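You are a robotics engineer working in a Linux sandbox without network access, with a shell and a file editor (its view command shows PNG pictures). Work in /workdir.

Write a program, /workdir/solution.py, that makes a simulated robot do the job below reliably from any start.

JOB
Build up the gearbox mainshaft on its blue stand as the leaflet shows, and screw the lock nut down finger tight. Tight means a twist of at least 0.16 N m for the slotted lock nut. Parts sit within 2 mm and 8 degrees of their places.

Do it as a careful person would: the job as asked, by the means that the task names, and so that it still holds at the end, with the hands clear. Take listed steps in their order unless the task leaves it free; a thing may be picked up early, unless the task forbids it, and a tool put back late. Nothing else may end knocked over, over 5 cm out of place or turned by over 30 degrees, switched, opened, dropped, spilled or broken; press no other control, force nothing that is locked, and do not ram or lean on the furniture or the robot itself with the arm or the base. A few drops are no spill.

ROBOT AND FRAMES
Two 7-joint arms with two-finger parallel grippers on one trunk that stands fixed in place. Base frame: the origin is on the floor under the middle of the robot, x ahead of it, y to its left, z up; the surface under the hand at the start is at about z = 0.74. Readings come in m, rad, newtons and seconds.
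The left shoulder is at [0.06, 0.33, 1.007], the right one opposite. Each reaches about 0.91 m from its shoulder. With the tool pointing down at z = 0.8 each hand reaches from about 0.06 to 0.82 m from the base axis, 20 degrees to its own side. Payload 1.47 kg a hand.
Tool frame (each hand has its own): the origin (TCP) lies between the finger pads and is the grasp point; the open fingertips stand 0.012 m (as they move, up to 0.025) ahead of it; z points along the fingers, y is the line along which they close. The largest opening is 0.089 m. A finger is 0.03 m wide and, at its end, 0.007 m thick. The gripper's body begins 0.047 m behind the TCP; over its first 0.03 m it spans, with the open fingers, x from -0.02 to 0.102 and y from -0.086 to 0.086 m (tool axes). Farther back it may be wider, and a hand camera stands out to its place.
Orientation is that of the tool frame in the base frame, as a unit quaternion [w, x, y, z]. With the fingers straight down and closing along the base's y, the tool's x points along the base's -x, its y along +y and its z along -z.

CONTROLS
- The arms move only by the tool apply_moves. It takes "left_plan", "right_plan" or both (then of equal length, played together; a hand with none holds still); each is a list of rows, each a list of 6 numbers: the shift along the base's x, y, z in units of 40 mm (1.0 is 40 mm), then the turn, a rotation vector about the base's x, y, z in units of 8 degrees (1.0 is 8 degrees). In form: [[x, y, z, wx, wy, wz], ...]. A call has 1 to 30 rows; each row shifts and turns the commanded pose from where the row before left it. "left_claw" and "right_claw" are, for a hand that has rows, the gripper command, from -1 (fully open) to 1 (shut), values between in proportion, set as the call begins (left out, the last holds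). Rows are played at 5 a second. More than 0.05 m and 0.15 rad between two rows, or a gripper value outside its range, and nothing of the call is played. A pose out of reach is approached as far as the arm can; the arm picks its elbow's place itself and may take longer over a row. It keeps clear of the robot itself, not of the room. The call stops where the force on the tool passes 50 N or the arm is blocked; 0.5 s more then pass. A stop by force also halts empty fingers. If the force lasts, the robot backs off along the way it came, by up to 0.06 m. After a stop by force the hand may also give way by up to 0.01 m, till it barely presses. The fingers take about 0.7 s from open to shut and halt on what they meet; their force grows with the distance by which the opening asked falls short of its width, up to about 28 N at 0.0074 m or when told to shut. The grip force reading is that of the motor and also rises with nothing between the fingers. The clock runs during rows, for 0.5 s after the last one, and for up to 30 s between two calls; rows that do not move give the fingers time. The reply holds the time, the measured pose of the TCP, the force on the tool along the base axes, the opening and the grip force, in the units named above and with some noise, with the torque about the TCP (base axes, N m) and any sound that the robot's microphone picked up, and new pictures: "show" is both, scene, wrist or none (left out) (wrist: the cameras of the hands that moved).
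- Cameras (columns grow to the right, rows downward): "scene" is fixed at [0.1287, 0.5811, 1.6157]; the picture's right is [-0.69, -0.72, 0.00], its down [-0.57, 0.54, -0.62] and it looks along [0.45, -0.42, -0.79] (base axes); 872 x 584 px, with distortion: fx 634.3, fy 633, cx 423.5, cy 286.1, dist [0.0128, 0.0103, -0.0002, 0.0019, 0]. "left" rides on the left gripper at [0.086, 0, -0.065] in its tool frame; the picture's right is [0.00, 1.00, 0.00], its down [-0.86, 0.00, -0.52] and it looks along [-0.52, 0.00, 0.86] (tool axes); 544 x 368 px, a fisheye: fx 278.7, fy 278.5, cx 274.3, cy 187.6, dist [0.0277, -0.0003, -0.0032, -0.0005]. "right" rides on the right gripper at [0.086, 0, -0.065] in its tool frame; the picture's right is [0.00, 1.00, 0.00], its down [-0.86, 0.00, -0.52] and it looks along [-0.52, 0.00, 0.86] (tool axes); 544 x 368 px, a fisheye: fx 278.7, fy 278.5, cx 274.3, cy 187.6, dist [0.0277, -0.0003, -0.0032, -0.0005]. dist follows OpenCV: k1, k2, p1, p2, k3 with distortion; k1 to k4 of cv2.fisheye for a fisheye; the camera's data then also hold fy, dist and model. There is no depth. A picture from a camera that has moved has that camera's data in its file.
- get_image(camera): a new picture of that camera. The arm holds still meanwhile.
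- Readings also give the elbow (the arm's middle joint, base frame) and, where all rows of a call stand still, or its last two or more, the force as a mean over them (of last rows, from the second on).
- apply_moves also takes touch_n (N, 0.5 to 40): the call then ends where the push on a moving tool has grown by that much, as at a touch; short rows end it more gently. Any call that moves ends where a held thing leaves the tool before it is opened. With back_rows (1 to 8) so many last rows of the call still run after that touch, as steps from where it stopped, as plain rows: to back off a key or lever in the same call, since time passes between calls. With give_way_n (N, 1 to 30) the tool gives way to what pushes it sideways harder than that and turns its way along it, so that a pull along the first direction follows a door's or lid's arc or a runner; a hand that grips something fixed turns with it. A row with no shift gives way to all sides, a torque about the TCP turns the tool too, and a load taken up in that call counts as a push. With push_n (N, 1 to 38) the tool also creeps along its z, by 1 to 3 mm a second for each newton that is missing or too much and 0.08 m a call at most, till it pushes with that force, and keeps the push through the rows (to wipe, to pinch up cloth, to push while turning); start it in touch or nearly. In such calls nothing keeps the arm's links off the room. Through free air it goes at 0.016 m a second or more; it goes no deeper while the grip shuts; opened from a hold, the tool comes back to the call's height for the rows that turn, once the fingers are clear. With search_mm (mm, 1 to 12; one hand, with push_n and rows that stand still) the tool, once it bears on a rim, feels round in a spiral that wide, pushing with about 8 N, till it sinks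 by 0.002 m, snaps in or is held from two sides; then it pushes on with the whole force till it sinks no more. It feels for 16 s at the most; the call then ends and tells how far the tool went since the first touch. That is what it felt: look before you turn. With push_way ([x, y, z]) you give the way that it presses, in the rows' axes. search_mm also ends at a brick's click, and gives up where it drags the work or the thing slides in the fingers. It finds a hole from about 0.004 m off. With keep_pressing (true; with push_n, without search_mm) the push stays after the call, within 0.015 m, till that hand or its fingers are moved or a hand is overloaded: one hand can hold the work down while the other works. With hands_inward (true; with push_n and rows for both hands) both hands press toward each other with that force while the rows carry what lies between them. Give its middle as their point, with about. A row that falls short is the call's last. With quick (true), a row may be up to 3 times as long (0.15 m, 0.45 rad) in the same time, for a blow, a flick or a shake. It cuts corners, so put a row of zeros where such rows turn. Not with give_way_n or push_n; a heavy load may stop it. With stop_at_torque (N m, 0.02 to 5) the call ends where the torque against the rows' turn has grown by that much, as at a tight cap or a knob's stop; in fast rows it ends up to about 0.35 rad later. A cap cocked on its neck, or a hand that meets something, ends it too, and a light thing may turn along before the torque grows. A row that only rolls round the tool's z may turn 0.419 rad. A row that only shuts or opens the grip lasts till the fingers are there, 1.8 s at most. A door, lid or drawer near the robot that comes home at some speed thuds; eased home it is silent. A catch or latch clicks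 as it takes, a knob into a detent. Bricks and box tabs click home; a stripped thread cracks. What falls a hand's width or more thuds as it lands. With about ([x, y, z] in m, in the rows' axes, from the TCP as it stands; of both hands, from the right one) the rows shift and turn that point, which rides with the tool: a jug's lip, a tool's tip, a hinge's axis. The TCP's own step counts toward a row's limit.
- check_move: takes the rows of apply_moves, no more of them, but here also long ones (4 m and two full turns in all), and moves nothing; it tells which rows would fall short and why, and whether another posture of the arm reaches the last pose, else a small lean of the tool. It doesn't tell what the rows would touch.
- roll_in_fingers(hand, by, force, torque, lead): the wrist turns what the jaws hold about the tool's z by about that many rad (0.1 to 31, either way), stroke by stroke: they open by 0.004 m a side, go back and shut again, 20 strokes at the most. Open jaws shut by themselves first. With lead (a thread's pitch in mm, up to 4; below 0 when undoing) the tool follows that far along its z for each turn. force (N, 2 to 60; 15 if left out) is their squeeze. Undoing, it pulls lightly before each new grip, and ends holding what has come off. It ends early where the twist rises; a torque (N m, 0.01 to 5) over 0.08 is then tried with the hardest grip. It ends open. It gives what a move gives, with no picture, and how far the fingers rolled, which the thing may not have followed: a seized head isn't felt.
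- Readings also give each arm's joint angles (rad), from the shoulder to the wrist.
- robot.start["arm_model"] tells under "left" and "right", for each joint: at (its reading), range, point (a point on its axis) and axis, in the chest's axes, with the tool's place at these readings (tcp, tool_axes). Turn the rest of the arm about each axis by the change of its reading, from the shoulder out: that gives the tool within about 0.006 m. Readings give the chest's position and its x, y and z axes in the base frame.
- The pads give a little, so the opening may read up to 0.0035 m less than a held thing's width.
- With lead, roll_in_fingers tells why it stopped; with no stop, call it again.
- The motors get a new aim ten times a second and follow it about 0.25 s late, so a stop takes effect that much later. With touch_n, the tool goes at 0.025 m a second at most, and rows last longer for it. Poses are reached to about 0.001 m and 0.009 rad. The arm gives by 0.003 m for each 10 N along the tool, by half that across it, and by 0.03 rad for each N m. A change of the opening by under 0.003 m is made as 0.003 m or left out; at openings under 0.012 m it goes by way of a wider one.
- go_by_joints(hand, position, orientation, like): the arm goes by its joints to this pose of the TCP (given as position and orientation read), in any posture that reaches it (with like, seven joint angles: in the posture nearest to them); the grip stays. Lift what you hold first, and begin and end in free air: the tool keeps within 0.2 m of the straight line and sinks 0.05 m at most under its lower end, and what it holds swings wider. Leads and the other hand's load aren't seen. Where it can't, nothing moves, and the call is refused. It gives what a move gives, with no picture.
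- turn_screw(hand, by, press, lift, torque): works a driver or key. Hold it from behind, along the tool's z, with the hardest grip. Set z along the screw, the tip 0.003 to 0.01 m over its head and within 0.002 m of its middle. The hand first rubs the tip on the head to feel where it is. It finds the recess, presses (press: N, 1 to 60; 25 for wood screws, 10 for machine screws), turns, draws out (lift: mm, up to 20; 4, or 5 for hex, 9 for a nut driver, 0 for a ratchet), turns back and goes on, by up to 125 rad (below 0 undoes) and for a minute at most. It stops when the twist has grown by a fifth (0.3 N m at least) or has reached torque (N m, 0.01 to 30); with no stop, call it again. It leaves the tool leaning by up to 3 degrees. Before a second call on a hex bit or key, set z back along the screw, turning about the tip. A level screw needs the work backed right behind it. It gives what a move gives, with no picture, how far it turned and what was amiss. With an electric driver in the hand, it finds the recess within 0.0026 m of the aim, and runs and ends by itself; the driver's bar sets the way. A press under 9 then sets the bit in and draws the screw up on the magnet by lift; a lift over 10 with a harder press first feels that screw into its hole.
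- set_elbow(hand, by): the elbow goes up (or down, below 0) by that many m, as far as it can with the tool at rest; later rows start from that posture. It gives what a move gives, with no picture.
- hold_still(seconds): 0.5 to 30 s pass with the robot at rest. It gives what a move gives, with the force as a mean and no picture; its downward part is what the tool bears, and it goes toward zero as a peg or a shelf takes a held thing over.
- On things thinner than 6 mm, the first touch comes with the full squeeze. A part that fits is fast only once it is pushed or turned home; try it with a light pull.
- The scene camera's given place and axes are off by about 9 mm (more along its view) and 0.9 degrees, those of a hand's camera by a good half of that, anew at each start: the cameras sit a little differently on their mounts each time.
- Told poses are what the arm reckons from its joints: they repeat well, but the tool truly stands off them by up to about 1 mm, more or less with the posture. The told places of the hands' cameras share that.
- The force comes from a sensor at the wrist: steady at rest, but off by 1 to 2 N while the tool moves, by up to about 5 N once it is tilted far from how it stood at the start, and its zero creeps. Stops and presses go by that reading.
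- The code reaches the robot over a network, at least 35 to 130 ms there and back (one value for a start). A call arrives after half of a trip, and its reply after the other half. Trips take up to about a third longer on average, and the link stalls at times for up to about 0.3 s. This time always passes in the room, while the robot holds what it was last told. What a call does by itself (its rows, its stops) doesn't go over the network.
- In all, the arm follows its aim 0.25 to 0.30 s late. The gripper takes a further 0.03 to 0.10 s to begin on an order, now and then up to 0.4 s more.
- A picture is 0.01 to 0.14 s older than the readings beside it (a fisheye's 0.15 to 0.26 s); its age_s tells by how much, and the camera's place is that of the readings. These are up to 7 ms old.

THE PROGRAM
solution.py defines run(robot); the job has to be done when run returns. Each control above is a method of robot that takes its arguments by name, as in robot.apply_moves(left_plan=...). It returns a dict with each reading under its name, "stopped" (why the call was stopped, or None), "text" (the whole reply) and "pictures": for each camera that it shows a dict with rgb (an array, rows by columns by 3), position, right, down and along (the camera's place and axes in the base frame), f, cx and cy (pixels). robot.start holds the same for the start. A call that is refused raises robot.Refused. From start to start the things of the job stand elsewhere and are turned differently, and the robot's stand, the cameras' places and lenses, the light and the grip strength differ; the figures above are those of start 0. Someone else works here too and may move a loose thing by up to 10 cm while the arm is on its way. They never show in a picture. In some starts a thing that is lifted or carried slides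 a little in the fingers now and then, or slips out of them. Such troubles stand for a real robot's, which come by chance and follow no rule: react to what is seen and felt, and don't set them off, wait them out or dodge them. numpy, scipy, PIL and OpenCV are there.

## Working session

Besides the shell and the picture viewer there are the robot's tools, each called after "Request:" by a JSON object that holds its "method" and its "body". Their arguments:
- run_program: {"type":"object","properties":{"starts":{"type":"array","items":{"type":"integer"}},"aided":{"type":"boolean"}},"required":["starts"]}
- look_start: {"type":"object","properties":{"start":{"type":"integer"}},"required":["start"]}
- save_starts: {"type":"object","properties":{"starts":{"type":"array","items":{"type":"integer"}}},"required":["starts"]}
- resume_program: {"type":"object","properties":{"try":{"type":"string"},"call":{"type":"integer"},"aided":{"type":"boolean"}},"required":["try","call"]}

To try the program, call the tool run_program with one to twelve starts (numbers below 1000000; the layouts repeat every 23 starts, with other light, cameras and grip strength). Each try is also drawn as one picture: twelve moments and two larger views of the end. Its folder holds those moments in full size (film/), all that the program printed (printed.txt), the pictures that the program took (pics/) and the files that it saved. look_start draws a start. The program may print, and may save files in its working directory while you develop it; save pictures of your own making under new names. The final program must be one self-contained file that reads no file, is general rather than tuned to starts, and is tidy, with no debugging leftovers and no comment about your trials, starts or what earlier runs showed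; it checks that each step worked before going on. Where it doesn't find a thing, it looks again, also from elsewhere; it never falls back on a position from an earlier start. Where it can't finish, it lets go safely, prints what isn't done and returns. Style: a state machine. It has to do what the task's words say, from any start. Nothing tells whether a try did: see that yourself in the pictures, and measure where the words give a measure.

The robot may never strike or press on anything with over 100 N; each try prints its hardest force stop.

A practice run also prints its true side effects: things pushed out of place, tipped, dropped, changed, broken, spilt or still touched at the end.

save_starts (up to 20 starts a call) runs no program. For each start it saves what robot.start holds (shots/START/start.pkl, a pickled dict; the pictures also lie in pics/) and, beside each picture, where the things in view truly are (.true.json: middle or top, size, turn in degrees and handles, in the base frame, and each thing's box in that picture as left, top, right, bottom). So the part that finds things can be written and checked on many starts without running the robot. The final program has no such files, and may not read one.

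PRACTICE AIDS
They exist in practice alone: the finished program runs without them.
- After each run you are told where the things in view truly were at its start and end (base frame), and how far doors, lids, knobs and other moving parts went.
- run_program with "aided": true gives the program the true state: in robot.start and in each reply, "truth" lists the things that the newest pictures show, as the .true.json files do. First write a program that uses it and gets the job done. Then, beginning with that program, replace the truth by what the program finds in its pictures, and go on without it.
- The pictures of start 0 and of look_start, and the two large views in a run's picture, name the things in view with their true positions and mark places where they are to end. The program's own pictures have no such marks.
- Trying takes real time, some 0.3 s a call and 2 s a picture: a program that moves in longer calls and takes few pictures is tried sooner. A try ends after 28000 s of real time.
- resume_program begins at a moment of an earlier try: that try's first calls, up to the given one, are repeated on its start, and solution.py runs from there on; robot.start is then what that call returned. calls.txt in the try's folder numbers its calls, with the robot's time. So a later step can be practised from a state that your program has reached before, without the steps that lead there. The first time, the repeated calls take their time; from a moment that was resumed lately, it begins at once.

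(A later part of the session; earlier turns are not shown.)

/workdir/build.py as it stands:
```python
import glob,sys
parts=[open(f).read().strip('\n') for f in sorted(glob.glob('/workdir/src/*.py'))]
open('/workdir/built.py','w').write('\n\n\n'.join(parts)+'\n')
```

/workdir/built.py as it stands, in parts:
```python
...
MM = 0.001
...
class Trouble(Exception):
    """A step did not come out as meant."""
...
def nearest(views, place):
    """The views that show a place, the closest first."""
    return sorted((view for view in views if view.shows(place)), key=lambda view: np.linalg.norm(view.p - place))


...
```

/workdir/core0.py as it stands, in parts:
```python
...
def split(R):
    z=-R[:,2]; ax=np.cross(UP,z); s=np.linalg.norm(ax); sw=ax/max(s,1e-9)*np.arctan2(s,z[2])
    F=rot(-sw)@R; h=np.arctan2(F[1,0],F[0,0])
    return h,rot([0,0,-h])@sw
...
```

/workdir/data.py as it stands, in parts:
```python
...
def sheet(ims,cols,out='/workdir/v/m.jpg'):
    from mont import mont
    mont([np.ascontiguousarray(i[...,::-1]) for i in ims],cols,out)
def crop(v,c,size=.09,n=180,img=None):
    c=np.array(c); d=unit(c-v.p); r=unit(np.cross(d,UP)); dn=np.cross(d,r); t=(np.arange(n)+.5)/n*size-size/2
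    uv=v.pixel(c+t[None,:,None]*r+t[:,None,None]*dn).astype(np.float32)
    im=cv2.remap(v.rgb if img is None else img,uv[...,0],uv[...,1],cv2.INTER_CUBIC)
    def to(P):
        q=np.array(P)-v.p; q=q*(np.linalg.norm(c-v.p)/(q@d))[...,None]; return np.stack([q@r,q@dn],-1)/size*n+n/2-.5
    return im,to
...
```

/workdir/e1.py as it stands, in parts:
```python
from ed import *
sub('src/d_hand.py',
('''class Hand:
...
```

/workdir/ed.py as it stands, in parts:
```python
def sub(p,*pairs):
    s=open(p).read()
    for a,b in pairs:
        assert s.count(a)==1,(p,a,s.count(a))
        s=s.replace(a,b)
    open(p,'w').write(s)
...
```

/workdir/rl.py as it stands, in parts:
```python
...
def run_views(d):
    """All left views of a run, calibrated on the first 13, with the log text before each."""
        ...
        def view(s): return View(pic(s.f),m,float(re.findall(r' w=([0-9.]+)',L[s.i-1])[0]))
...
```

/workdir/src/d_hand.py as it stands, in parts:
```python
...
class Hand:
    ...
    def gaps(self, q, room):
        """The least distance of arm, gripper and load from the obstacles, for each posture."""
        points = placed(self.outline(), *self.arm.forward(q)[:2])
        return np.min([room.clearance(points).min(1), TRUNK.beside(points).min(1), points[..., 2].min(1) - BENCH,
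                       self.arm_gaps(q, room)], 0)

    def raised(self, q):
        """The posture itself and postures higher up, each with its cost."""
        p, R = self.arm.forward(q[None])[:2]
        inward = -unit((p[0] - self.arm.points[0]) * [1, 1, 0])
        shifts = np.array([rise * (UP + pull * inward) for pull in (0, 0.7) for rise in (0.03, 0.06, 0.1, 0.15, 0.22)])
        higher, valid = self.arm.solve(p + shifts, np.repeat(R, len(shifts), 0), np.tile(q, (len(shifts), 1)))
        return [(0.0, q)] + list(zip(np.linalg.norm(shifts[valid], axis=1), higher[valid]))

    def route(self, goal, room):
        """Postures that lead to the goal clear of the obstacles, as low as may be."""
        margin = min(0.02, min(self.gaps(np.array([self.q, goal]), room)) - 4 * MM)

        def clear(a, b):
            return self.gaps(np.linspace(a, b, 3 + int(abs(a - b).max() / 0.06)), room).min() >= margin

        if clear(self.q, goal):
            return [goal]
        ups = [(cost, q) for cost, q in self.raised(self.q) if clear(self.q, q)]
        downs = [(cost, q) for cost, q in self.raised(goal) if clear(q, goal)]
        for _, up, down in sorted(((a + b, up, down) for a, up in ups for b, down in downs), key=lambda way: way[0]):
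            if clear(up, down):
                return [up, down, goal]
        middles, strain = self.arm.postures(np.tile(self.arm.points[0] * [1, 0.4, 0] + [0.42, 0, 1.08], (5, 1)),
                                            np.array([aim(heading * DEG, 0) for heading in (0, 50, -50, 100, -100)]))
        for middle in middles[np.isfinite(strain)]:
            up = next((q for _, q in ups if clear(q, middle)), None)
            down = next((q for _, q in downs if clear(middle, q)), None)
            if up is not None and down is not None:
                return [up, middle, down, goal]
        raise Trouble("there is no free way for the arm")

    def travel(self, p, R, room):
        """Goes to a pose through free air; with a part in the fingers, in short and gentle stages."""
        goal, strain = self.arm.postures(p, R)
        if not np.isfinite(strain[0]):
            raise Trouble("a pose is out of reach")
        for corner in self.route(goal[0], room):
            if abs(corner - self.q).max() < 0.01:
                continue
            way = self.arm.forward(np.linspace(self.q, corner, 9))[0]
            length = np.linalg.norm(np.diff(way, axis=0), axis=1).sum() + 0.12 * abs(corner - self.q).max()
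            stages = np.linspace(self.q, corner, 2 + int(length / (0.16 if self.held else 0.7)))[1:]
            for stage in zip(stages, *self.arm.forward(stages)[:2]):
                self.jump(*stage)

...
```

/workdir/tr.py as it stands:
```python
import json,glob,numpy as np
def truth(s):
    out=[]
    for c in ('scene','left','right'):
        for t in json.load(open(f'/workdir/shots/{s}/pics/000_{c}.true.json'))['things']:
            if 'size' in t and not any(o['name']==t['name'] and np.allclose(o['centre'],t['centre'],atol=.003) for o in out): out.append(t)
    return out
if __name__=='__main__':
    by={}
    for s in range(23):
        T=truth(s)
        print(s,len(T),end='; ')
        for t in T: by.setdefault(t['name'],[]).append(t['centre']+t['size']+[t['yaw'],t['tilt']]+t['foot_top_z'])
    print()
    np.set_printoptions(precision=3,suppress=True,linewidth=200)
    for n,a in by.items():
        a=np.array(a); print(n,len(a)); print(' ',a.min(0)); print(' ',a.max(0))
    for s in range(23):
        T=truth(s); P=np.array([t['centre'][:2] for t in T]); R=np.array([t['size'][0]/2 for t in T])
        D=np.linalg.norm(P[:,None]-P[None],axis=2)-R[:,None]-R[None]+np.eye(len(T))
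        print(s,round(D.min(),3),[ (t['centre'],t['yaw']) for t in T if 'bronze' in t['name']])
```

```bash
cd /workdir; sed -n 271,530p src/i_job.py; cat dev.py stub.py mkplan.py lg.sh bc.py
```

```text
        hand, held = self.hand, self.hand.held
        p, R = self.free_place(hand)
        hand.travel(p + 0.045 * UP, R, self.room())
        hand.settle(p + 0.02 * UP, R)
        hand.slide(p - 4 * MM * UP, R, step=0.004, touch=4)
        hand.grip(hand.width + 0.016)
        self.part = held.moved(hand.p, hand.R).laid_on(BENCH)
        self.bench.parts.append(self.part)
        hand.slide(hand.p + HOVER * UP)

    def set_aside(self):
        """Puts the part where the left hand can take it well."""
        self.set_down()
        if self.hand is self.right:
            self.rest(self.right)
            self.hand = self.left
        self.attempts += 1
        return self.locate

    def turn_over(self):
        """Stands a gear that is upside down on its rim, and takes it again from the other side."""
        hand = self.left
        hand.held = Part(self.kind, hand.held.middle, -hand.held.axis)
        self.set_down()
        grasp = plan_grasp(hand, self.part, self.room(self.part), can_stand)
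        if not grasp:
            raise Trouble("it cannot be reached on its rim")
        self.take(grasp)
        return self.set_aside

    # Work at the shaft

    def look_in_hand(self):
        """Measures how the part sits in the fingers, in which it may have slid."""
        hand = self.left
        view = hand.look()
        before, pads = hand.held.moved(hand.p, hand.R), hand.R[:, 1]

        def between_pads(kind, middles, axes):
            return -(((middles - before.middle) @ pads) / 0.008) ** 2

        crops = Crops([view], before.middle)
        found = max((crops.fit(before, (shift, shift, 1e-5), 1e-4, between_pads) for shift in (0.001, 0.004)),
                    key=lambda part: part.score)
        hand.held = centred(view, found, MM).moved(-hand.R.T @ hand.p, hand.R.T)

    @property
    def foot(self):
        return self.left.p + self.left.R @ self.left.held.foot

    def thread(self):
        """Brings the part over the tip, works it down as far as the hand can go and lets go."""
        hand = self.left
        hand.travel(*upright(hand.held, self.heading, self.tip + 0.035 * UP), self.room())
        self.threaded = True
        for height in self.tip[2] + 0.012, None, None:
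            height = height or self.foot[2] + 0.005
            hand.slide(hand.p + UP * (height - self.foot[2]), step=0.008, touch=None if height > self.tip[2] else 12)
            self.centre()
            if self.work_down():
                break
        if self.foot[2] > self.tip[2] - 4 * MM:
            hand.slide(hand.p + 0.03 * UP)
            self.threaded = False
            return self.set_aside
        hand.grip(hand.width + 0.016)
        return self.press if self.kind is BALL_BEARING else self.check

    def centre(self):
        """Stands the held part upright on the shaft's axis, at its present height."""
        hand = self.left
        self.look_in_hand()
        p, R = upright(hand.held, self.heading, self.on_axis(self.foot[2]))
        if self.foot[2] > self.tip[2] + 2 * MM:
            hand.settle(p, R)
        else:
            hand.slide(p, R, touch=12)

    def finger_stop(self):
        """The height at which fingers that hold the present part come down on the parts below."""
        wider = [seat + kind.belt[1] for kind, seat in STEPS[:self.step] if kind.diameter > self.kind.diameter - MM]
        return BENCH + max(wider, default=0)

    def release_height(self):
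        """How far down the hand is to take the foot of the held part."""
        hand = self.left
        if self.kind in STARTED_AT:
            return self.tip[2] - STARTED_AT[self.kind]
        under_foot = self.foot[2] - placed(np.vstack(finger_points(hand.width)), hand.p, hand.R)[:, 2].min()
        return max(self.seat, self.deepest(hand.held) + 2 * MM, self.finger_stop() + under_foot)

    def work_down(self):
        """Lowers the held part. Where it catches, the hand presses and twists it to and fro, then feels round."""
        hand, kind, goal = self.left, self.kind, self.release_height()
        span = 2 * np.pi / kind.splines + 4 * DEG if kind.splines else 2 * STROKE
        push = {"push_n": 14 if kind.splines else 5 if kind.thin else 10, "push_way": [0, 0, -1]}
        strokes = int(np.ceil(span / STROKE))
        ways, free, idle = cycle([1] * strokes + [-1] * strokes), True, 0
        for _ in range(60):
            before = self.foot[2]
            if free:
                hand.slide(hand.p + UP * (goal - 2 * MM - before), step=0.005, touch=5)
            elif idle < 2 * strokes:
                rows = [[0, 0, 0, 0, 0, next(ways) * span / strokes / 6 / (8 * DEG)]] * 6
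                hand.play(rows, about=(self.foot - hand.p).tolist(), give_way_n=2, **push)
            elif idle == 2 * strokes and kind is not BALL_BEARING:
                hand.play([[0.0] * 6] * 3, search_mm=3, **push)
            else:
                break
            sunk = before - self.foot[2]
            if self.foot[2] < goal + 2 * MM:
                return True
            idle = 0 if free or sunk > 0.5 * MM else idle + 1
            free = not free and sunk > 6 * MM
        return self.foot[2] < self.seat + 8 * MM

    def press(self):
        """Presses the ball bearing home with upright fingertips, which twist it to and fro."""
        hand, R = self.left, aim(self.heading, 0)
        self.withdraw()
        hand.travel(self.tip + 0.06 * UP, R, self.room())
        hand.grip(PROBE_OPENING)
        hand.settle(self.tip + UP * (0.018 + fingertip(hand.width)), R)
        hand.slide(self.on_axis(self.seat + fingertip(hand.width)), R, step=0.005, touch=5)
        idle = 0
        for stroke in range(30):
            before = hand.p[2]
            hand.play([[0, 0, 0, 0, 0, 0.5 * (-1) ** stroke]] * 6, push_n=min(18 + 6 * stroke, 36))
            idle = 0 if hand.p[2] < before - 0.3 * MM else idle + 1
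            if idle == 2:
                break
        self.withdraw()
        return self.check

    def feel_top(self, opening, start, end):
        """Lowers the fingertips on both sides of the shaft between two heights; gives that at which they stop."""
        hand = self.left
        R, corner = aim(self.heading, PROBE_LEAN), lowest_edge(opening)
        if angle_between(hand.R[:, 2], UP) > 150 * DEG or np.linalg.norm((hand.p - self.tip)[:2]) > 0.04:
            start = self.tip[2] + 0.025
            hand.travel(self.on_axis(start + 0.01) - R @ corner, R, self.room())
        hand.slide(hand.p + UP * max(0, start - placed(corner[None], hand.p, hand.R)[0, 2]), step=0.015)
        hand.settle(self.on_axis(start) - R @ corner, R)
        hand.grip(opening)
        corner = lowest_edge(hand.width)
        hand.slide(self.on_axis(end) - R @ corner, R, step=0.005, touch=8)
        return (hand.p + hand.R @ corner)[2]

    def withdraw(self):
        hand = self.left
        hand.slide(hand.p + UP * max(0.01, self.tip[2] + 0.035 - placed(hand.outline(), hand.p, hand.R)[:, 2].min()))

    def check(self):
        """Presses on the part and feels whether it sits at its height."""
        hand, kind = self.left, self.kind
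        top = self.seat + kind.height
        start = np.clip(hand.p[2] + kind.height - 0.008, top + 0.008, self.tip[2] + kind.height + 0.004)
        felt = self.feel_top(max(kind.bore + 2.5 * MM, PROBE_OPENING), start, top - (0.005 if kind.thin else 0.010))
        excess = felt - self.feel_error - top
        if excess < -(1.7 if kind.thin else 7) * MM:
            print(f"{kind.name}: it is not on the shaft")
            self.withdraw()
            self.attempts, self.threaded = self.attempts + 1, False
            return self.survey
        print(f"{kind.name}: {excess / MM:+.1f} mm from its seat")
        self.threaded = True
        if excess < 1.5 * MM and (self.tight or kind is not LOCK_NUT):
            self.withdraw()
            self.step, self.attempts, self.threaded = self.step + 1, 0, False
            return self.locate if self.step < len(STEPS) else self.finish
        self.part = Part(kind, self.on_axis(self.seat + excess + kind.height / 2), UP)
        self.attempts += 1
        if kind is LOCK_NUT and self.part.foot[2] < self.tip[2] - 4.5 * MM:
            return self.tighten
        return self.press if kind is BALL_BEARING else self.reseat

    def reseat(self):
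        """Takes hold of a part that is stuck on the shaft, frees it and lowers it again."""
        hand, kind = self.left, self.kind
        rise = max(-3 * MM if kind.thin else kind.belt[0] + 3 * MM, self.finger_stop() + 1.5 * MM - self.part.foot[2])
        if rise > kind.belt[1] - 3 * MM:
            return self.check
        hand.slide(hand.p + 0.006 * UP)
        hand.grip(kind.diameter + 0.016)
        R = aim(self.heading, 58 * DEG)
        p = self.part.foot + rise * UP - R @ pad_point(58 * DEG, kind.diameter)
        hand.settle(p + UP * (kind.height - rise + 0.006), R)
        hand.slide(p, R, step=0.005, touch=5)
        self.close_on(hand, self.part)
        hand.slide(hand.p + 0.003 * UP, step=0.002, touch=15)
        self.centre()
        self.work_down()
        hand.grip(hand.width + 0.016)
        return self.check

    def tighten(self):
        """Rolls the nut down until a new grip turns it no further. One that has jammed is first turned back."""
        hand, foot, opening = self.left, self.part.foot[2], LOCK_NUT.diameter + 0.014
        self.withdraw()
        hand.grip(opening)
        hand.travel(self.tip + 0.06 * UP, aim(self.heading, 0), self.room())
        turns = [-6] * self.tight + [31] * 8
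        self.tight = False
        for turn in turns:
            R, lead = tilt_to(-hand.R[:, 2]).T @ hand.R, np.copysign(NUT_PITCH, turn)
            hand.settle(self.on_axis(max(foot, self.seat) + 4 * MM + fingertip(LOCK_NUT.diameter)), R)
            hand.call("roll_in_fingers", hand="left", by=turn, force=15, torque=NUT_TORQUE, lead=float(lead))
            foot -= lead * MM * hand.rolled / (2 * np.pi)
            self.tight = turn > 0 and "torque" in (hand.stopped or "") and hand.rolled < 0.5
            hand.grip(opening)
            if self.tight:
                break
        self.withdraw()
        return self.check

    # Ends and recovery

    def clear_off(self):
        """Lifts the working hand out of whatever it was doing."""
        hand = self.hand
        low = placed(hand.outline(), hand.p, hand.R)[:, 2].min()
        if not hand.held or self.at_shaft and low < self.tip[2]:
            hand.grip(hand.width + 0.012)
        if self.at_shaft:
            self.withdraw()
        elif low < BENCH + 0.05:
            hand.slide(hand.p + UP * (BENCH + 0.06 - low), step=0.015)

    def recover(self):
        """Sets down what is still held. Feels for a part that may be on the shaft; otherwise looks for it anew."""
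        self.clear_off()
        if self.hand.held:
            self.threaded = False
            return self.set_aside
        if self.hand is self.right:
            self.rest(self.right)
            self.hand = self.left
        if self.feel_error is not None and (self.threaded or self.at_shaft or self.attempts == ATTEMPTS // 2):
            self.left.travel(self.tip + 0.07 * UP, aim(self.heading, PROBE_LEAN), self.room())
            return self.check
        return self.survey

    def finish(self):
        self.rest(self.left)
        print("The mainshaft is built up and the lock nut is tight.")

    def give_up(self):
        """Lets go safely and tells what is left undone."""
        for action in self.clear_off, lambda: self.hand.held and self.set_aside(), lambda: self.rest(self.hand):
            try:
                action()
            except Trouble as trouble:
                print(f"While leaving: {trouble}")
        print("Not done:", ", ".join(kind.name for kind, _ in STEPS[self.step:]))


def run(robot):
    Job(robot).run()
"""Development wrapper: logs calls and compares estimates with the truth (aided runs only)."""
import sys, time, json, pickle, functools, traceback
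import built
from built import *
np.set_printoptions(precision=4, suppress=True, linewidth=200)
LOG = open('log.txt', 'w', buffering=1)
def log(*a): print(*a, file=LOG)
class Spy:
    def __init__(s, robot):
        s.r, s.start, s.Refused, s.n, s.truth, s.t, s.np, s.pics = robot, robot.start, robot.Refused, 0, [], 0, 0, []
        s.seen = {}
    def __getattr__(s, name):
        f = getattr(s.r, name)
        def g(**k):
            s.n += 1
            try: r = f(**k)
            except s.Refused as e:
                log(f'  #{s.n} {name} REFUSED {e}'); raise
            if name == 'get_image':
                s.truth = r.get('truth') or []; s.np += 1; s.seen.update({n: [(t['centre'], t.get('tilt'), t.get('yaw')) for t in s.truth if t['name'] == n and 'centre' in t] for n in {t['name'] for t in s.truth}})
                log(f'  #{s.n} image {k["camera"]} (pic {s.np})'); return r
            s.t = r['t']; side = k.get('hand') or ('right' if 'right_plan' in k else 'left')
            a = {x: y for x, y in k.items() if not x.endswith('_plan') and x not in ('hand', 'like', 'orientation', 'position')}
            pl = k.get(side + '_plan')
            if pl is not None: a['d'] = (np.sum(pl, 0) * [40, 40, 40, 8, 8, 8]).round(1).tolist(); a['n'] = len(pl)
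            extra = [f'{x}={r[x]}' for x in r if not x.startswith(("left_", "right_", "chest", "left j", "right j")) and x not in ('t', 'text', 'pictures', 'truth', 'stopped')]
            log(f'  #{s.n} t={s.t:.1f} {side[0]} {name[:6]} {a} -> p={np.array(r[side+"_position"])} w={r[side+"_width"]:.4f} F={np.array(r[side+"_contact_force"])} T={np.array(r[side+"_torque"])}', r['stopped'] or '', *extra)
            return r
        return g
def true_of(spy, name, near):
    c = [t for t in spy.truth if t['name'] == name and 'centre' in t]
    return min(c, key=lambda t: np.linalg.norm(near - t['centre'])) if c else None
def cmp(spy, part):
    t = true_of(spy, part.kind.name, part.middle)
    s = f'{part.kind.name} at {part.middle} tilt {part.tilt/DEG:.1f} score {part.score:.2f}' + ' INV' * (part.kind in UPSIDE_DOWN.values())
    return s + (f' | err {((part.middle-t["centre"])*1e3).round(1)} true tilt {t["tilt"]} yaw {t["yaw"]}' if t else ' | no truth')
def instrument(spy):
    def wrap(cls, name, after=None, before=None):
        if not hasattr(cls, name): return
        f = getattr(cls, name)
        @functools.wraps(f)
        def g(self, *a, **k):
            if before: before(self, *a)
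            try: r = f(self, *a, **k)
            except Trouble as e:
                log(f'!! {name}: {e}'); raise
            if after: after(self, r, *a)
            return r
        setattr(cls, name, g)
    for n in STATES:
        wrap(Job, n, before=lambda j, n=n: log(f'== {n} step {j.step} {j.kind.name} attempts {j.attempts} t={spy.t:.0f} cpu={time.process_time():.0f} real={time.time()-T0:.0f}'))
    wrap(Job, 'measure', lambda j, r, *a: log('   measure', cmp(spy, j.part)))
    wrap(Job, 'look_in_hand', lambda j, r: log('   in hand', cmp(spy, j.left.held.moved(j.left.p, j.left.R)), 'held', j.left.held.middle, j.left.held.axis), lambda j: log('   before ', j.left.held.middle, j.left.held.axis))
    wrap(Job, 'gauge_shaft', lambda j, r: log('   tip', j.tip, 'heading', j.heading / DEG, 'feel', j.feel_error, [t for t in spy.truth if 'shaft' in t['name']][:1]))
    wrap(Job, 'work_down', lambda j, r, *a: log('   foot over seat', round((j.foot[2] - j.seat) * 1e3, 1), r))
    wrap(Job, 'survey', lambda j, r: [log('   found', p.kind.name, p.middle, round(p.tilt / DEG), round(p.score, 2), 'INV' * (p.kind in UPSIDE_DOWN.values())) for p in j.bench.parts] + [log('   truly', spy.seen.get(j.kind.name))])
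    pg = built.plan_grasp
    def plan(*a, **k):
        g = pg(*a, **k)
        log('   grasp', a[0].side, g and f'lean {np.arctan2(g.held.axis[0],-g.held.axis[2])/DEG:.0f} open {g.opening:.3f} cost {g.cost:.2f} p {g.p} y {g.R[:,1].round(2)}'); return g
    built.plan_grasp = plan
STATES = [n for n in 'survey gauge_shaft locate pick drag set_aside turn_over thread press check reseat tighten recover finish give_up'.split()]
T0 = time.time()
def inject(spy):
    import os, random
    plans = json.load(open('/workdir/plans.json')) if os.path.exists('/workdir/plans.json') else {}
    key = ','.join(f'{x:.4f}' for x in spy.start['left_position'] + spy.start['right_position'])
    plan = {int(k): list(v) for k, v in plans.get(key, {}).items()}
    log('plan', plan); rnd = random.Random(key); thread = Job.thread
    def injected(j):
        if j.step == plans.get('stop', {}).get(key): j.set_down(); log('STOP'); return None
        if not plan.get(j.step): return thread(j)
        what, h = plan[j.step].pop(0), j.left
        log('** inject', what, j.kind.name)
        if what == 'drop':
            class Done(Exception): pass
            jump, left = h.jump, [rnd.uniform(0.06, 0.16)]
            def cut(*a):
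                jump(*a)
                if np.linalg.norm((h.p - j.tip)[:2]) < left[0]: raise Done
            h.jump = cut
            try: h.travel(*upright(h.held, j.heading, j.tip + 0.035 * UP), j.room())
            except Done: pass
            del h.jump
            log('** dropping at', h.p); h.play([[0.] * 6], left_claw=float(max(-1, 1 - 2 * (h.width + .006) / WIDEST))); h.held = None
        elif what == 'plate':
            room, best = j.room(), None
            off = (0.036 if j.step > 2 else 0.033) + j.kind.diameter / 2
            for z in np.arange(0.757, 0.92, 0.01):
                c = [upright(h.held, hd, j.on_axis(z) + off * level(a)) for a in [rnd.uniform(0, 6.28) for _ in range(4)] for hd in np.arange(24) * 15 * DEG]
                p, R = map(np.array, zip(*c)); q, s = h.arm.postures(p, R)
                ok = np.isfinite(s) & (s < 1) & (room.clearance(placed(h.outline(h.width + .008), p, R)).min(1) > 2 * MM) & (h.arm_gaps(q, room) > .01)
                if ok.any(): best = p[ok.argmax()], R[ok.argmax()]; break
            h.travel(best[0] + 0.05 * UP, best[1], room); h.slide(*best, step=.008, touch=5)
            log('** releasing at', j.foot - j.tip); h.grip(h.width + .008); h.slide(h.p + 0.05 * UP)
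        else:
            if what == 'rim': h.held = Part(j.kind, h.held.middle, -h.held.axis)
            if what == 'invert': j.turn_over()
            j.set_down()
        raise Trouble('injected')
    Job.thread = injected
    pick = Job.pick
    def forced(j):
        if plan.get(j.step, [0])[:1] != ['drag']: return pick(j)
        plan[j.step].pop(0); log('** inject drag', j.kind.name, j.part.middle); return j.drag
    Job.pick = forced
def run(robot):
    spy = Spy(robot); instrument(spy); inject(spy)
    try: built.run(spy)
    except Exception:
        log(traceback.format_exc()); raise
    log(f'END t={spy.t:.0f} cpu={time.process_time():.0f} real={time.time()-T0:.0f}')
import sys
sys.path.insert(0,'/workdir')
from dev import run
import pickle,json
def write(plans,stop={}):
    out={'stop':{}}
    for s,p in plans.items():
        st=pickle.load(open(f'shots/{s}/start.pkl','rb')); key=','.join(f'{x:.4f}' for x in list(st['left_position'])+list(st['right_position']))
        assert key not in out,(s,key); out[key]=p
        if s in stop: out['stop'][key]=stop[s]
    json.dump(out,open('plans.json','w'))
#!/bin/bash
# lg.sh run pattern lines
awk -v p="$2" 'index($0,p){f=1} f' /workdir/runs/$1/log.txt | sed -E 's/ +(left|right) joints allow.*//; s/stopped in row [0-9]+ \((left|right) hand\): //; s/the force on the tool changed by as much as was asked.*/TOUCH/; s/\{.d.: //; s/, 0.0, 0.0, 0.0\]/]/; s/l apply_ //' | cut -c1-${4:-260} | head -${3:-60}
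"""Cached benches per layout, and a Job without a robot."""
from feat import *
BY={k.name:k for k in KN}
def bench(layout):
    f=f'cache/bn{layout}.pkl'
    if not os.path.exists(f):
        d=[d for d in dirs() if int(d.split('start')[-1])%23==layout][-1]
        B=Bench(first_survey(d),ALL,History()); D=dict(B.__dict__); D['parts']=[(p.kind.name,p.middle,p.axis) for p in B.parts]
        pickle.dump(D,open(f,'wb'))
    B=Bench.__new__(Bench); B.__dict__=pickle.load(open(f,'rb')); B.parts=[Part(BY[n],m,a) for n,m,a in B.parts]; return B
class Fake:
    start=pickle.load(open('shots/115/start.pkl','rb'))
def job(layout):
    j=Job(Fake); j.bench=bench(layout); j.tip=np.array([*j.bench.plate.middle,BENCH+SHAFT_HEIGHT]); j.heading=j.choose_heading(); return j
if __name__=='__main__':
    for L in STARTS[int(sys.argv[1])::2]:
        j=job(L); out=[]
        for j.step in range(14):
            p=min((p for p in j.bench.parts if p.kind is j.kind),key=lambda p:np.linalg.norm(p.middle-j.tip))
            g,sl=j.bench.ground(p)
            q=p
            if p.tilt<sl: q=Part(p.kind,p.middle,UP).laid_on(g)
            room=j.room(p); gr=plan_grasp(j.left,q,room,j.suits); s='L'
            if not gr: gr=plan_grasp(j.right,q,room,can_stand); s='R'
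            out.append(f'{s}{gr.cost:.1f}' if gr else 'NONE'); j.bench.parts.remove(p)
        print(L,' '.join(out),flush=True)
```

```bash
cd /workdir; for s in 115 117 118; do echo "--- $s"; grep -E '^(==|!!|\*\*|plan|   truly|   measure|   grasp|END)' runs/032_start$s/log.txt | awk '/\*\* inject/{f=1} f' | grep -vE '^== (thread|check|pick|locate)' | cut -c1-170 | tail -42; done
```

```text
--- 115
== recover step 0 bronze thrust washer attempts 2 t=220 cpu=80 real=348
== survey step 0 bronze thrust washer attempts 2 t=222 cpu=80 real=350
   truly [([0.604, 0.13, 0.75], 21, -73.0)]
!! measure: it is not where it was seen
!! locate: it is not where it was seen
== recover step 0 bronze thrust washer attempts 3 t=307 cpu=112 real=447
== survey step 0 bronze thrust washer attempts 3 t=308 cpu=112 real=447
   truly [([0.604, 0.13, 0.75], 21, -73.0)]
!! measure: it is not where it was seen
!! locate: it is not where it was seen
== recover step 0 bronze thrust washer attempts 4 t=396 cpu=148 real=552
== survey step 0 bronze thrust washer attempts 4 t=397 cpu=148 real=552
   truly [([0.604, 0.13, 0.75], 21, -73.0)]
!! measure: it is not where it was seen
!! locate: it is not where it was seen
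== recover step 0 bronze thrust washer attempts 5 t=478 cpu=180 real=647
== survey step 0 bronze thrust washer attempts 6 t=496 cpu=180 real=659
   truly [([0.604, 0.13, 0.75], 21, -73.0)]
!! measure: it is not where it was seen
!! locate: it is not where it was seen
== recover step 0 bronze thrust washer attempts 7 t=585 cpu=215 real=785
== survey step 0 bronze thrust washer attempts 7 t=586 cpu=215 real=786
   truly [([0.604, 0.13, 0.75], 21, -73.0)]
!! measure: it is not where it was seen
!! locate: it is not where it was seen
== recover step 0 bronze thrust washer attempts 8 t=671 cpu=246 real=888
== survey step 0 bronze thrust washer attempts 8 t=672 cpu=246 real=889
   truly [([0.604, 0.13, 0.75], 21, -73.0)]
!! measure: it is not where it was seen
!! locate: it is not where it was seen
== recover step 0 bronze thrust washer attempts 9 t=754 cpu=286 real=996
== survey step 0 bronze thrust washer attempts 9 t=756 cpu=286 real=997
   truly [([0.604, 0.13, 0.75], 21, -73.0)]
!! measure: it is not where it was seen
!! locate: it is not where it was seen
== recover step 0 bronze thrust washer attempts 10 t=843 cpu=328 real=1108
== survey step 0 bronze thrust washer attempts 10 t=844 cpu=328 real=1109
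   truly [([0.604, 0.13, 0.75], 21, -73.0)]
!! measure: it is not where it was seen
!! locate: it is not where it was seen
== give_up step 0 bronze thrust washer attempts 11 t=932 cpu=361 real=1208
END t=937 cpu=361 real=1212
--- 117
   grasp left None
   grasp right None
== drag step 9 black spacer attempts 3 t=1261 cpu=200 real=1658
!! drag: neither hand can reach it
== recover step 9 black spacer attempts 4 t=1261 cpu=200 real=1658
== survey step 9 black spacer attempts 4 t=1263 cpu=200 real=1659
   truly [([0.652, 0.226, 0.761], 14, -5.0)]
!! measure: it is not where it was seen
!! locate: it is not where it was seen
== recover step 9 black spacer attempts 5 t=1334 cpu=215 real=1729
== survey step 9 black spacer attempts 6 t=1350 cpu=215 real=1740
   truly [([0.652, 0.226, 0.761], 14, -5.0)]
!! measure: it is not where it was seen
!! locate: it is not where it was seen
== recover step 9 black spacer attempts 7 t=1422 cpu=229 real=1809
== survey step 9 black spacer attempts 7 t=1423 cpu=229 real=1810
   truly [([0.652, 0.226, 0.761], 14, -5.0)]
   measure black spacer at [ 0.7472 -0.387   0.7633] tilt 67.5 score 0.27 | err [  95.2 -613.     2.3] true tilt 14 yaw -5.0
   grasp left None
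   grasp right None
== drag step 9 black spacer attempts 7 t=1493 cpu=245 real=1881
!! drag: neither hand can reach it
== recover step 9 black spacer attempts 8 t=1493 cpu=245 real=1881
== survey step 9 black spacer attempts 8 t=1495 cpu=245 real=1882
   truly [([0.652, 0.226, 0.761], 14, -5.0)]
!! measure: it is not where it was seen
!! locate: it is not where it was seen
== recover step 9 black spacer attempts 9 t=1563 cpu=260 real=1949
== survey step 9 black spacer attempts 9 t=1564 cpu=260 real=1950
   truly [([0.652, 0.226, 0.761], 14, -5.0)]
!! measure: it is not where it was seen
!! locate: it is not where it was seen
== recover step 9 black spacer attempts 10 t=1639 cpu=274 real=2018
== survey step 9 black spacer attempts 10 t=1640 cpu=274 real=2019
   truly [([0.652, 0.226, 0.761], 14, -5.0)]
   measure black spacer at [ 0.7598 -0.3554  0.7658] tilt 111.5 score 0.14 | err [ 107.8 -581.4    4.8] true tilt 14 yaw -5.0
   grasp left None
   grasp right None
== drag step 9 black spacer attempts 10 t=1709 cpu=290 real=2087
!! drag: neither hand can reach it
== give_up step 9 black spacer attempts 11 t=1709 cpu=290 real=2087
END t=1715 cpu=290 real=2091
--- 118
== survey step 8 medium gear attempts 3 t=1028 cpu=212 real=1404
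   truly [([0.438, 0.156, 0.769], 90, 16.0)]
!! measure: it is not where it was seen
!! locate: it is not where it was seen
== recover step 8 medium gear attempts 4 t=1109 cpu=233 real=1488
== survey step 8 medium gear attempts 4 t=1110 cpu=233 real=1488
   truly [([0.438, 0.156, 0.769], 90, 16.0)]
   measure medium gear at [ 0.8605 -0.3814  0.7705] tilt 103.7 score 0.10 INV | err [ 422.5 -537.4    1.5] true tilt 90 yaw 16.0
   grasp left None
   grasp right None
== drag step 8 medium gear attempts 4 t=1182 cpu=256 real=1564
!! drag: neither hand can reach it
== recover step 8 medium gear attempts 5 t=1182 cpu=256 real=1564
== survey step 8 medium gear attempts 6 t=1197 cpu=256 real=1574
   truly [([0.438, 0.156, 0.769], 90, 16.0)]
!! measure: it is not where it was seen
!! locate: it is not where it was seen
== recover step 8 medium gear attempts 7 t=1275 cpu=280 real=1659
== survey step 8 medium gear attempts 7 t=1276 cpu=280 real=1660
   truly [([0.438, 0.156, 0.769], 90, 16.0)]
   measure medium gear at [ 0.7477 -0.3805  0.7709] tilt 68.0 score 0.14 INV | err [ 309.7 -536.5    1.9] true tilt 90 yaw 16.0
   grasp left None
   grasp right None
== drag step 8 medium gear attempts 7 t=1353 cpu=304 real=1746
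!! drag: neither hand can reach it
== recover step 8 medium gear attempts 8 t=1353 cpu=304 real=1746
== survey step 8 medium gear attempts 8 t=1354 cpu=304 real=1747
   truly [([0.438, 0.156, 0.769], 90, 16.0)]
!! measure: it is not where it was seen
!! locate: it is not where it was seen
== recover step 8 medium gear attempts 9 t=1429 cpu=327 real=1827
== survey step 8 medium gear attempts 9 t=1430 cpu=327 real=1827
   truly [([0.438, 0.156, 0.769], 90, 16.0)]
!! measure: it is not where it was seen
!! locate: it is not where it was seen
== recover step 8 medium gear attempts 10 t=1507 cpu=347 real=1907
== survey step 8 medium gear attempts 10 t=1508 cpu=347 real=1908
   truly [([0.438, 0.156, 0.769], 90, 16.0)]
!! measure: it is not where it was seen
!! locate: it is not where it was seen
== give_up step 8 medium gear attempts 11 t=1583 cpu=368 real=1983
END t=1589 cpu=368 real=1987
```

```bash
cd /workdir; cat t40.py; cat rl.py; cat feat.py | head -40; cat t35.py
```

```text
from bc import *
j=job(5); h=j.left
for j.step in range(7):
    p=min((p for p in j.bench.parts if p.kind is j.kind),key=lambda p:np.linalg.norm(p.middle-j.tip)); j.bench.parts.remove(p)
for sg in (1,-1):
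    y=unit(np.array([-.62,-.79,0]))*sg; R=np.array([np.cross(y,-UP),y,-UP]).T; P=np.array([.719,.0708,.8164])
    q,s=h.arm.postures(P,R); print('strain',s,q)
    if sg==1: h.q,h.p,h.R,h.width=q[0],P,R,.0508; h.held=Part(j.kind,np.array([0,0,.02]),-UP)
j.grasp=Grasp(h.p,h.R,0,None,0)
p,R=j.free_place(h); print(p,R[:,0]); room=j.room(); goal=h.arm.postures(p+.045*UP,R)[0][0]; print(goal,h.gaps(np.array([h.q,goal]),room))
for name,q0 in (('up',h.q),('down',goal)):
    for c,q in h.raised(q0): print(name,round(c,2),h.gaps(np.linspace(q0,q,8),room).round(3))
ups,downs=h.raised(h.q),h.raised(goal)
print([round(h.gaps(np.linspace(u,downs[-1][1],30),room).min(),3) for _,u in ups])
try: print(h.route(goal,room))
except Trouble as t: print(t)
"""Helpers to load pictures of a dev run."""
from data import *
import re
def run_views(d):
    """All left views of a run, calibrated on the first 13, with the log text before each."""
    fs=sorted(glob.glob(d+'/pics/*left.png'),key=lambda f:int(f.split('/')[-1].split('_')[0]))[1:]
    L=open(d+'/log.txt').read().split('\n'); idx=[i for i,l in enumerate(L) if ' image left' in l]
    cf=d+'/mount.pkl'
    if not os.path.exists(cf):
        n=sum(i<[k for k,l in enumerate(L) if l.startswith('   found')][0] for i in idx)
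        pickle.dump(calibrate([View(pic(f),np.zeros(6),WIDEST) for f in fs[:n]]),open(cf,'wb'))
    m=pickle.load(open(cf,'rb'))
    class Lazy:
        def __init__(s,f,i):
            s.f,s.i=f,i; s.before=L[max(0,i-3):i]; s.after=L[i+1:i+4]; s.state=[l for l in L[:i] if l.startswith('==')][-1]
        def view(s): return View(pic(s.f),m,float(re.findall(r' w=([0-9.]+)',L[s.i-1])[0]))
    return [Lazy(f,i) for f,i in zip(fs,idx)],L
def vec(s): return np.array([float(x) for x in s.split()])
def ring(im,to,c,r,col,axis=UP):
    P=np.array([level(t) for t in np.arange(24)*15*DEG])@tilt_to(axis).T*r+c
    for q in to(P): cv2.circle(im,(int(q[0]*16),int(q[1]*16)),14,col,-1,cv2.LINE_AA,4)
"""Caches per-view features of every (site, kind) fit of first surveys."""
from rl import *
import built
ALL=[k for k,_ in STEPS]; KN=list(dict.fromkeys(ALL))
def features(crops,part):
    kind,count=part.kind,8*len(part.kind.rims)
    outer,inner,shown,face=(t[0] for t in crops.edges(kind,part.middle[None],part.axis[None]))
    return dict(contrast=apart(outer,inner,.15),shown=shown,rough=apart(np.hstack([outer[:,:8],inner[:,8:16]]),face,.15),face=face[:,0,:3],
        facing=abs(unit(crops.eyes-part.middle)@part.axis),dist=np.linalg.norm(crops.eyes-part.middle,axis=1),match=part.score,kind=KN.index(kind),middle=part.middle,axis=part.axis,judge=crops.judge(part))
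def first_survey(d):
    if os.path.exists(d+'/log.json'): return load(int(d.split('start')[-1]))['survey']
    V,L=run_views(d); n=[k for k,l in enumerate(L) if l.startswith('   found')][0]
    return [v.view() for v in V if v.i<n]
def layout_truth(s):
    s%=23; f=f'cache/truth{s}.pkl'
    if not os.path.exists(f): pickle.dump([{k:t[k] for k in ('name','centre','tilt','yaw')} for t in load(s)['parts']],open(f,'wb'))
    return pickle.load(open(f,'rb'))
def dirs():
    return [d for d in sorted(glob.glob('runs/01[89]_start*')+glob.glob('runs/02*_start*')) if int(d.split('start')[-1])%23!=20 and (os.path.exists(d+'/log.json') or os.path.exists(d+'/log.txt') and '   found' in open(d+'/log.txt').read())]
if __name__=='__main__':
    def identify(self,views,sites,kinds,mistakes,bare):
        self.fits=[]
        for site,clearness in sites:
            place=np.array([*site,BENCH+.02]); near=sorted((v for v in views if v.shows(place)),key=lambda v:np.linalg.norm(v.p-place))
            if len(near)<2: continue
            crops=Crops(near[:5],place)
            for kind in KN: self.fits.append({**features(crops,crops.search(kind,site)),'site':site,'clear':clearness})
        return []
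    Bench.identify=identify
    for d in dirs()[int(sys.argv[1])::2]:
        f='cache/feat_'+d.split('/')[-1]+'.pkl'
        if os.path.exists(f): continue
        B=Bench(first_survey(d),ALL,[],[]); pickle.dump(dict(fits=B.fits,pegs=B.pegs,plate=B.plate.middle,truth=layout_truth(int(d.split('start')[-1]))),open(f,'wb'))
from feat import *
for d in dirs()[int(sys.argv[1])::2]:
    s=int(d.split('start')[-1]); T=layout_truth(s); vs=first_survey(d); t0=time.process_time()
    B=Bench(vs,ALL,History()); bad=[]
    for p in B.parts:
        e=min(np.linalg.norm((p.middle-t['centre'])[:2]) for t in T if t['name']==p.kind.name)
        if e>.008 or p.kind in UPSIDE_DOWN.values(): bad.append((p.kind.name,round(e,3),p.kind in UPSIDE_DOWN.values()))
    print(d[5:],len(B.parts),round(time.process_time()-t0),bad or '',flush=True)
```

```bash
cd /workdir; python3 t40.py; grep -E '^(==|!!|\*\*|plan|   truly|   measure|   grasp|END)' runs/032_start120/log.txt | cut -c1-190 | tail -60 | head -34; cat data.py | head -60
```

```text
strain [0.] [[ 0.375  1.077 -0.     0.82  -0.     1.245 -0.291]]
strain [0.254] [[ 0.65   1.179 -0.709  0.788  0.666  1.341  2.633]]
[0.44  0.077 0.763] [-0.5   -0.866  0.   ]
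[ 0.587  0.212  0.     2.286  0.     0.644 -1.507] [0.017 0.045]
up 0.0 [0.017 0.017 0.017 0.017 0.017 0.017 0.017 0.017]
up 0.03 [0.017 0.017 0.017 0.017 0.017 0.017 0.017 0.017]
up 0.06 [0.017 0.017 0.017 0.018 0.018 0.02  0.026 0.032]
up 0.04 [0.017 0.015 0.014 0.012 0.01  0.007 0.006 0.002]
up 0.07 [ 0.017  0.014  0.011  0.008  0.002  0.006 -0.001 -0.003]
up 0.12 [ 0.017  0.013  0.009  0.009  0.001 -0.006 -0.011 -0.014]
up 0.18 [ 0.017  0.011  0.012  0.005 -0.01  -0.014  0.003  0.02 ]
up 0.27 [ 0.017  0.011  0.011 -0.008  0.012  0.041  0.06   0.06 ]
down 0.0 [0.045 0.045 0.045 0.045 0.045 0.045 0.045 0.045]
down 0.03 [0.045 0.049 0.054 0.058 0.06  0.06  0.06  0.06 ]
down 0.06 [0.045 0.053 0.06  0.06  0.06  0.06  0.06  0.06 ]
down 0.1 [0.045 0.059 0.06  0.06  0.06  0.06  0.06  0.06 ]
down 0.15 [0.045 0.06  0.06  0.06  0.06  0.06  0.06  0.06 ]
down 0.22 [0.045 0.06  0.06  0.06  0.06  0.06  0.06  0.06 ]
down 0.04 [0.045 0.049 0.054 0.058 0.06  0.06  0.06  0.06 ]
down 0.07 [0.045 0.054 0.06  0.06  0.06  0.06  0.06  0.06 ]
down 0.12 [0.045 0.06  0.06  0.06  0.06  0.06  0.06  0.06 ]
down 0.18 [0.045 0.06  0.06  0.06  0.06  0.06  0.06  0.06 ]
down 0.27 [0.045 0.06  0.06  0.06  0.06  0.06  0.06  0.06 ]
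[np.float64(-0.011), np.float64(-0.009), np.float64(0.002), np.float64(-0.011), np.float64(-0.012), np.float64(-0.014), np.float64(0.02), np.float64(0.06)]
there is no free way for the arm
   grasp left lean 18 open 0.066 cost 6.52 p [0.6782 0.1385 0.7768] y [-0.89  0.44 -0.07]
== set_aside step 4 splined hub attempts 1 t=834 cpu=175 real=1051
== locate step 4 splined hub attempts 2 t=847 cpu=175 real=1065
   measure splined hub at [0.4395 0.0771 0.748 ] tilt 0.0 score 0.50 | err [-0.5  0.1  0. ] true tilt 0 yaw -17.0
== pick step 4 splined hub attempts 2 t=854 cpu=175 real=1072
   grasp left lean 50 open 0.066 cost 0.40 p [0.4447 0.0812 0.769 ] y [-0.62  0.78 -0.  ]
   measure splined hub at [0.4395 0.0772 0.748 ] tilt 0.0 score 0.48 | err [-0.5  0.2  0. ] true tilt 0 yaw -17.0
   grasp left lean 50 open 0.066 cost 0.35 p [0.4445 0.0815 0.769 ] y [-0.65  0.76 -0.  ]
== thread step 4 splined hub attempts 2 t=868 cpu=177 real=1086
== check step 4 splined hub attempts 2 t=891 cpu=177 real=1116
== locate step 5 grooved sleeve attempts 0 t=901 cpu=177 real=1134
   measure grooved sleeve at [0.745  0.1577 0.7556] tilt 9.0 score 0.37 | err [-1.  -0.3  0.6] true tilt 10 yaw 45.0
== pick step 5 grooved sleeve attempts 0 t=910 cpu=178 real=1141
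   grasp left lean 50 open 0.076 cost 0.43 p [0.7442 0.1601 0.7735] y [-0.99 -0.16 -0.03]
   measure grooved sleeve at [0.7455 0.1576 0.7552] tilt 9.1 score 0.32 | err [-0.5 -0.4  0.2] true tilt 10 yaw 45.0
   grasp left lean 50 open 0.076 cost 0.34 p [0.7446 0.1599 0.7731] y [-0.99 -0.15 -0.03]
== thread step 5 grooved sleeve attempts 0 t=926 cpu=179 real=1155
== check step 5 grooved sleeve attempts 0 t=947 cpu=179 real=1202
== locate step 6 brass synchro ring attempts 0 t=958 cpu=179 real=1219
   measure brass synchro ring at [0.7198 0.071  0.743 ] tilt 0.0 score 0.44 | err [-0.2  0.   0. ] true tilt 180 yaw 40.0
== pick step 6 brass synchro ring attempts 0 t=968 cpu=180 real=1229
   grasp left lean 0 open 0.068 cost 7.77 p [0.7198 0.071  0.7629] y [-0.63 -0.78 -0.  ]
   measure brass synchro ring at [0.7199 0.0709 0.743 ] tilt 0.0 score 0.41 | err [-0.1 -0.1  0. ] true tilt 180 yaw 40.0
   grasp left lean 0 open 0.068 cost 7.93 p [0.7199 0.0709 0.7629] y [-0.62 -0.79 -0.  ]
== set_aside step 6 brass synchro ring attempts 0 t=983 cpu=180 real=1243
!! set_aside: there is no free way for the arm
== recover step 6 brass synchro ring attempts 1 t=983 cpu=181 real=1244
== set_aside step 6 brass synchro ring attempts 1 t=983 cpu=181 real=1244
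!! set_aside: there is no free way for the arm
== recover step 6 brass synchro ring attempts 2 t=983 cpu=181 real=1244
== set_aside step 6 brass synchro ring attempts 2 t=983 cpu=181 real=1244
!! set_aside: there is no free way for the arm
== recover step 6 brass synchro ring attempts 3 t=983 cpu=182 real=1245
== set_aside step 6 brass synchro ring attempts 3 t=983 cpu=182 real=1245
from built import *
import glob,json,pickle,os,sys,time
from tr import truth
np.set_printoptions(precision=3,suppress=True,linewidth=170)
def pic(f):
    d=json.load(open(f[:-4]+'.json')); d['rgb']=cv2.imread(f)[...,::-1].copy(); return d
def rundir(s): return sorted(glob.glob(f'/workdir/runs/01[89]_start{s}'))[-1]
NAMES=['washer','needle','gear','ring','hub','sleeve','spacer','bearing','nut']
def load(s):
    d=rundir(s); fs=sorted(glob.glob(d+'/pics/*left.png'))[1:]; log=json.load(open(d+'/log.json')); del fs[13]; assert len(fs)==len(log)
    cf=f'/workdir/cache/cal{s}.pkl'
    if not os.path.exists(cf):
        vs=[View(pic(f),np.zeros(6),WIDEST) for f,l in zip(fs,log) if l['tag']=='survey']
        t=time.process_time(); m,P=calibrate(vs); pickle.dump((m,P),open(cf,'wb'))
        m2,_=calibrate(vs[::2]); m3,_=calibrate(vs[1::2])
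        print(s,len(P),round(time.process_time()-t,1),(m[:3]*1e3).round(1),(m[3:]/DEG).round(2),((m2-m3)[:3]*1e3).round(1),((m2-m3)[3:]/DEG).round(2))
    m,P=pickle.load(open(cf,'rb'))
    vs=[View(pic(f),m,WIDEST) for f in fs]
    for v,l,f in zip(vs,log,fs): v.tag=l['tag']; v.truth=l['truth']; v.file=f
    survey=[v for v in vs if v.tag=='survey']; T={}
    for v in survey:
        for t in v.truth:
            if 'size' in t: T[t['name']+str(np.round(t['centre'],2))]=t
    parts=[t for t in T.values() if any(n in t['name'] for n in NAMES)]
    for t in parts: t['views']=[v for v in vs if v.tag==t['name']+str(t['centre'])]
    return dict(survey=survey,parts=parts,others=[t for t in T.values() if 'views' not in t],P=P,mount=m)
STARTS=[s for s in range(23) if s!=20]
def sheet(ims,cols,out='/workdir/v/m.jpg'):
    from mont import mont
    mont([np.ascontiguousarray(i[...,::-1]) for i in ims],cols,out)
def crop(v,c,size=.09,n=180,img=None):
    c=np.array(c); d=unit(c-v.p); r=unit(np.cross(d,UP)); dn=np.cross(d,r); t=(np.arange(n)+.5)/n*size-size/2
    uv=v.pixel(c+t[None,:,None]*r+t[:,None,None]*dn).astype(np.float32)
    im=cv2.remap(v.rgb if img is None else img,uv[...,0],uv[...,1],cv2.INTER_CUBIC)
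    def to(P):
        q=np.array(P)-v.p; q=q*(np.linalg.norm(c-v.p)/(q@d))[...,None]; return np.stack([q@r,q@dn],-1)/size*n+n/2-.5
    return im,to
if __name__=='__main__':
    for s in STARTS[int(sys.argv[1])::2]: load(s)
```

```bash
cd /workdir; cat ed.py; cat > e5.py <<'EOF'
from ed import *
sub('src/d_hand.py','''    def route(self, goal, room):
        """Postures that lead to the goal clear of the obstacles, as low as may be."""
        margin = min(0.02, min(self.gaps(np.array([self.q, goal]), room)) - 4 * MM)
''','''    def route(self, start, goal, room, retry=True):
        """Postures that lead to the goal clear of the obstacles, as low as may be."""
        margin = min(0.02, min(self.gaps(np.array([start, goal]), room)) - 4 * MM)
''')
sub('src/d_hand.py','''        if clear(self.q, goal):
            return [goal]
        ups = [(cost, q) for cost, q in self.raised(self.q) if clear(self.q, q)]
''','''        if clear(start, goal):
            return [goal]
        ups = [(cost, q) for cost, q in self.raised(start) if clear(start, q)]
''')
sub('src/d_hand.py','''        raise Trouble("there is no free way for the arm")
''','''        if not retry:
            raise Trouble("there is no free way for the arm")
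        up, down = (max(ways, key=lambda way: way[0])[1] for ways in (ups, downs))
        return [up, *self.route(up, down, room, retry=False), goal]
''')
sub('src/d_hand.py','self.route(goal[0], room)','self.route(self.q, goal[0], room)')
EOF
PYTHONPATH=. python3 e5.py; python3 build.py; sed -i 's/h.route(goal,room)/h.route(h.q,goal,room)/' t40.py; python3 t40.py | tail -2
cat > t42.py <<'EOF'
from feat import *
def surveys(d):
    V,L=run_views(d); st=[i for i,l in enumerate(L) if l.startswith('== survey')]; out=[]
    for a in st:
        b=next(i for i in range(a+1,len(L)) if L[i].startswith('=='))
        tr=[l for l in L[a:b] if 'truly' in l]
        out.append((int(L[a].split()[3]),[v for v in V if a<v.i<b],tr[0] if tr else None,[l for l in L[a:b] if 'found' in l]))
    return out
if __name__=='__main__':
    ims=[]
    for s,k in ((118,-3),(115,-3),(117,-3)):
        step,V,tr,found=surveys(f'runs/032_start{s}')[k]; print(step,tr,found[0])
        c=np.array(eval(tr.split('truly')[1])[0][0]); vs=nearest([v.view() for v in V],c); print(len(vs))
        ims+=[crop(v,c,.13,200)[0] for v in (vs*2)[:6]]
    sheet(ims,6)
EOF
python3 t42.py
```

```text
def sub(p,*pairs):
    s=open(p).read()
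    for a,b in pairs:
        assert s.count(a)==1,(p,a,s.count(a))
        s=s.replace(a,b)
    open(p,'w').write(s)
def between(p,a,b):
    s=open(p).read(); i=s.index(a); return s[i:s.index(b,i)]
down 0.27 [0.045 0.06  0.06  0.06  0.06  0.06  0.06  0.06 ]
[np.float64(-0.011), np.float64(-0.009), np.float64(0.002), np.float64(-0.011), np.float64(-0.012), np.float64(-0.014), np.float64(0.02), np.float64(0.06)]
8    truly [([0.438, 0.156, 0.769], 90, 16.0)]    found medium gear [ 0.5706 -0.4827  0.7676] 149 -0.37 INV
8
0    truly [([0.604, 0.13, 0.75], 21, -73.0)]    found bronze thrust washer [ 0.5749 -0.4616  0.7522] 33 -0.6 
10
9    truly [([0.652, 0.226, 0.761], 14, -5.0)]    found black spacer [0.9108 0.4037 0.7581] 85 -0.6 
7Traceback (most recent call last):
  File "/workdir/e5.py", line 2, in <module>
    sub('src/d_hand.py','''    def route(self, goal, room):
    ~~~^^^^^^^^^^^^^^^^^^^^^^^^^^^^^^^^^^^^^^^^^^^^^^^^^^^^
            """Postures that lead to the goal clear of the obstacles, as low as may be."""
            ^^^^^^^^^^^^^^^^^^^^^^^^^^^^^^^^^^^^^^^^^^^^^^^^^^^^^^^^^^^^^^^^^^^^^^^^^^^^^^
    ...<3 lines>...
            margin = min(0.02, min(self.gaps(np.array([start, goal]), room)) - 4 * MM)
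            ^^^^^^^^^^^^^^^^^^^^^^^^^^^^^^^^^^^^^^^^^^^^^^^^^^^^^^^^^^^^^^^^^^^^^^^^^^
    ''')
    ^^^^
  File "/workdir/ed.py", line 3, in sub
    for a,b in pairs:
        ^^^
ValueError: too many values to unpack (expected 2)
Traceback (most recent call last):
  File "/workdir/t40.py", line 15, in <module>
    try: print(h.route(h.q,goal,room))
               ~~~~~~~^^^^^^^^^^^^^^^
TypeError: Hand.route() takes 3 positional arguments but 4 were given
```

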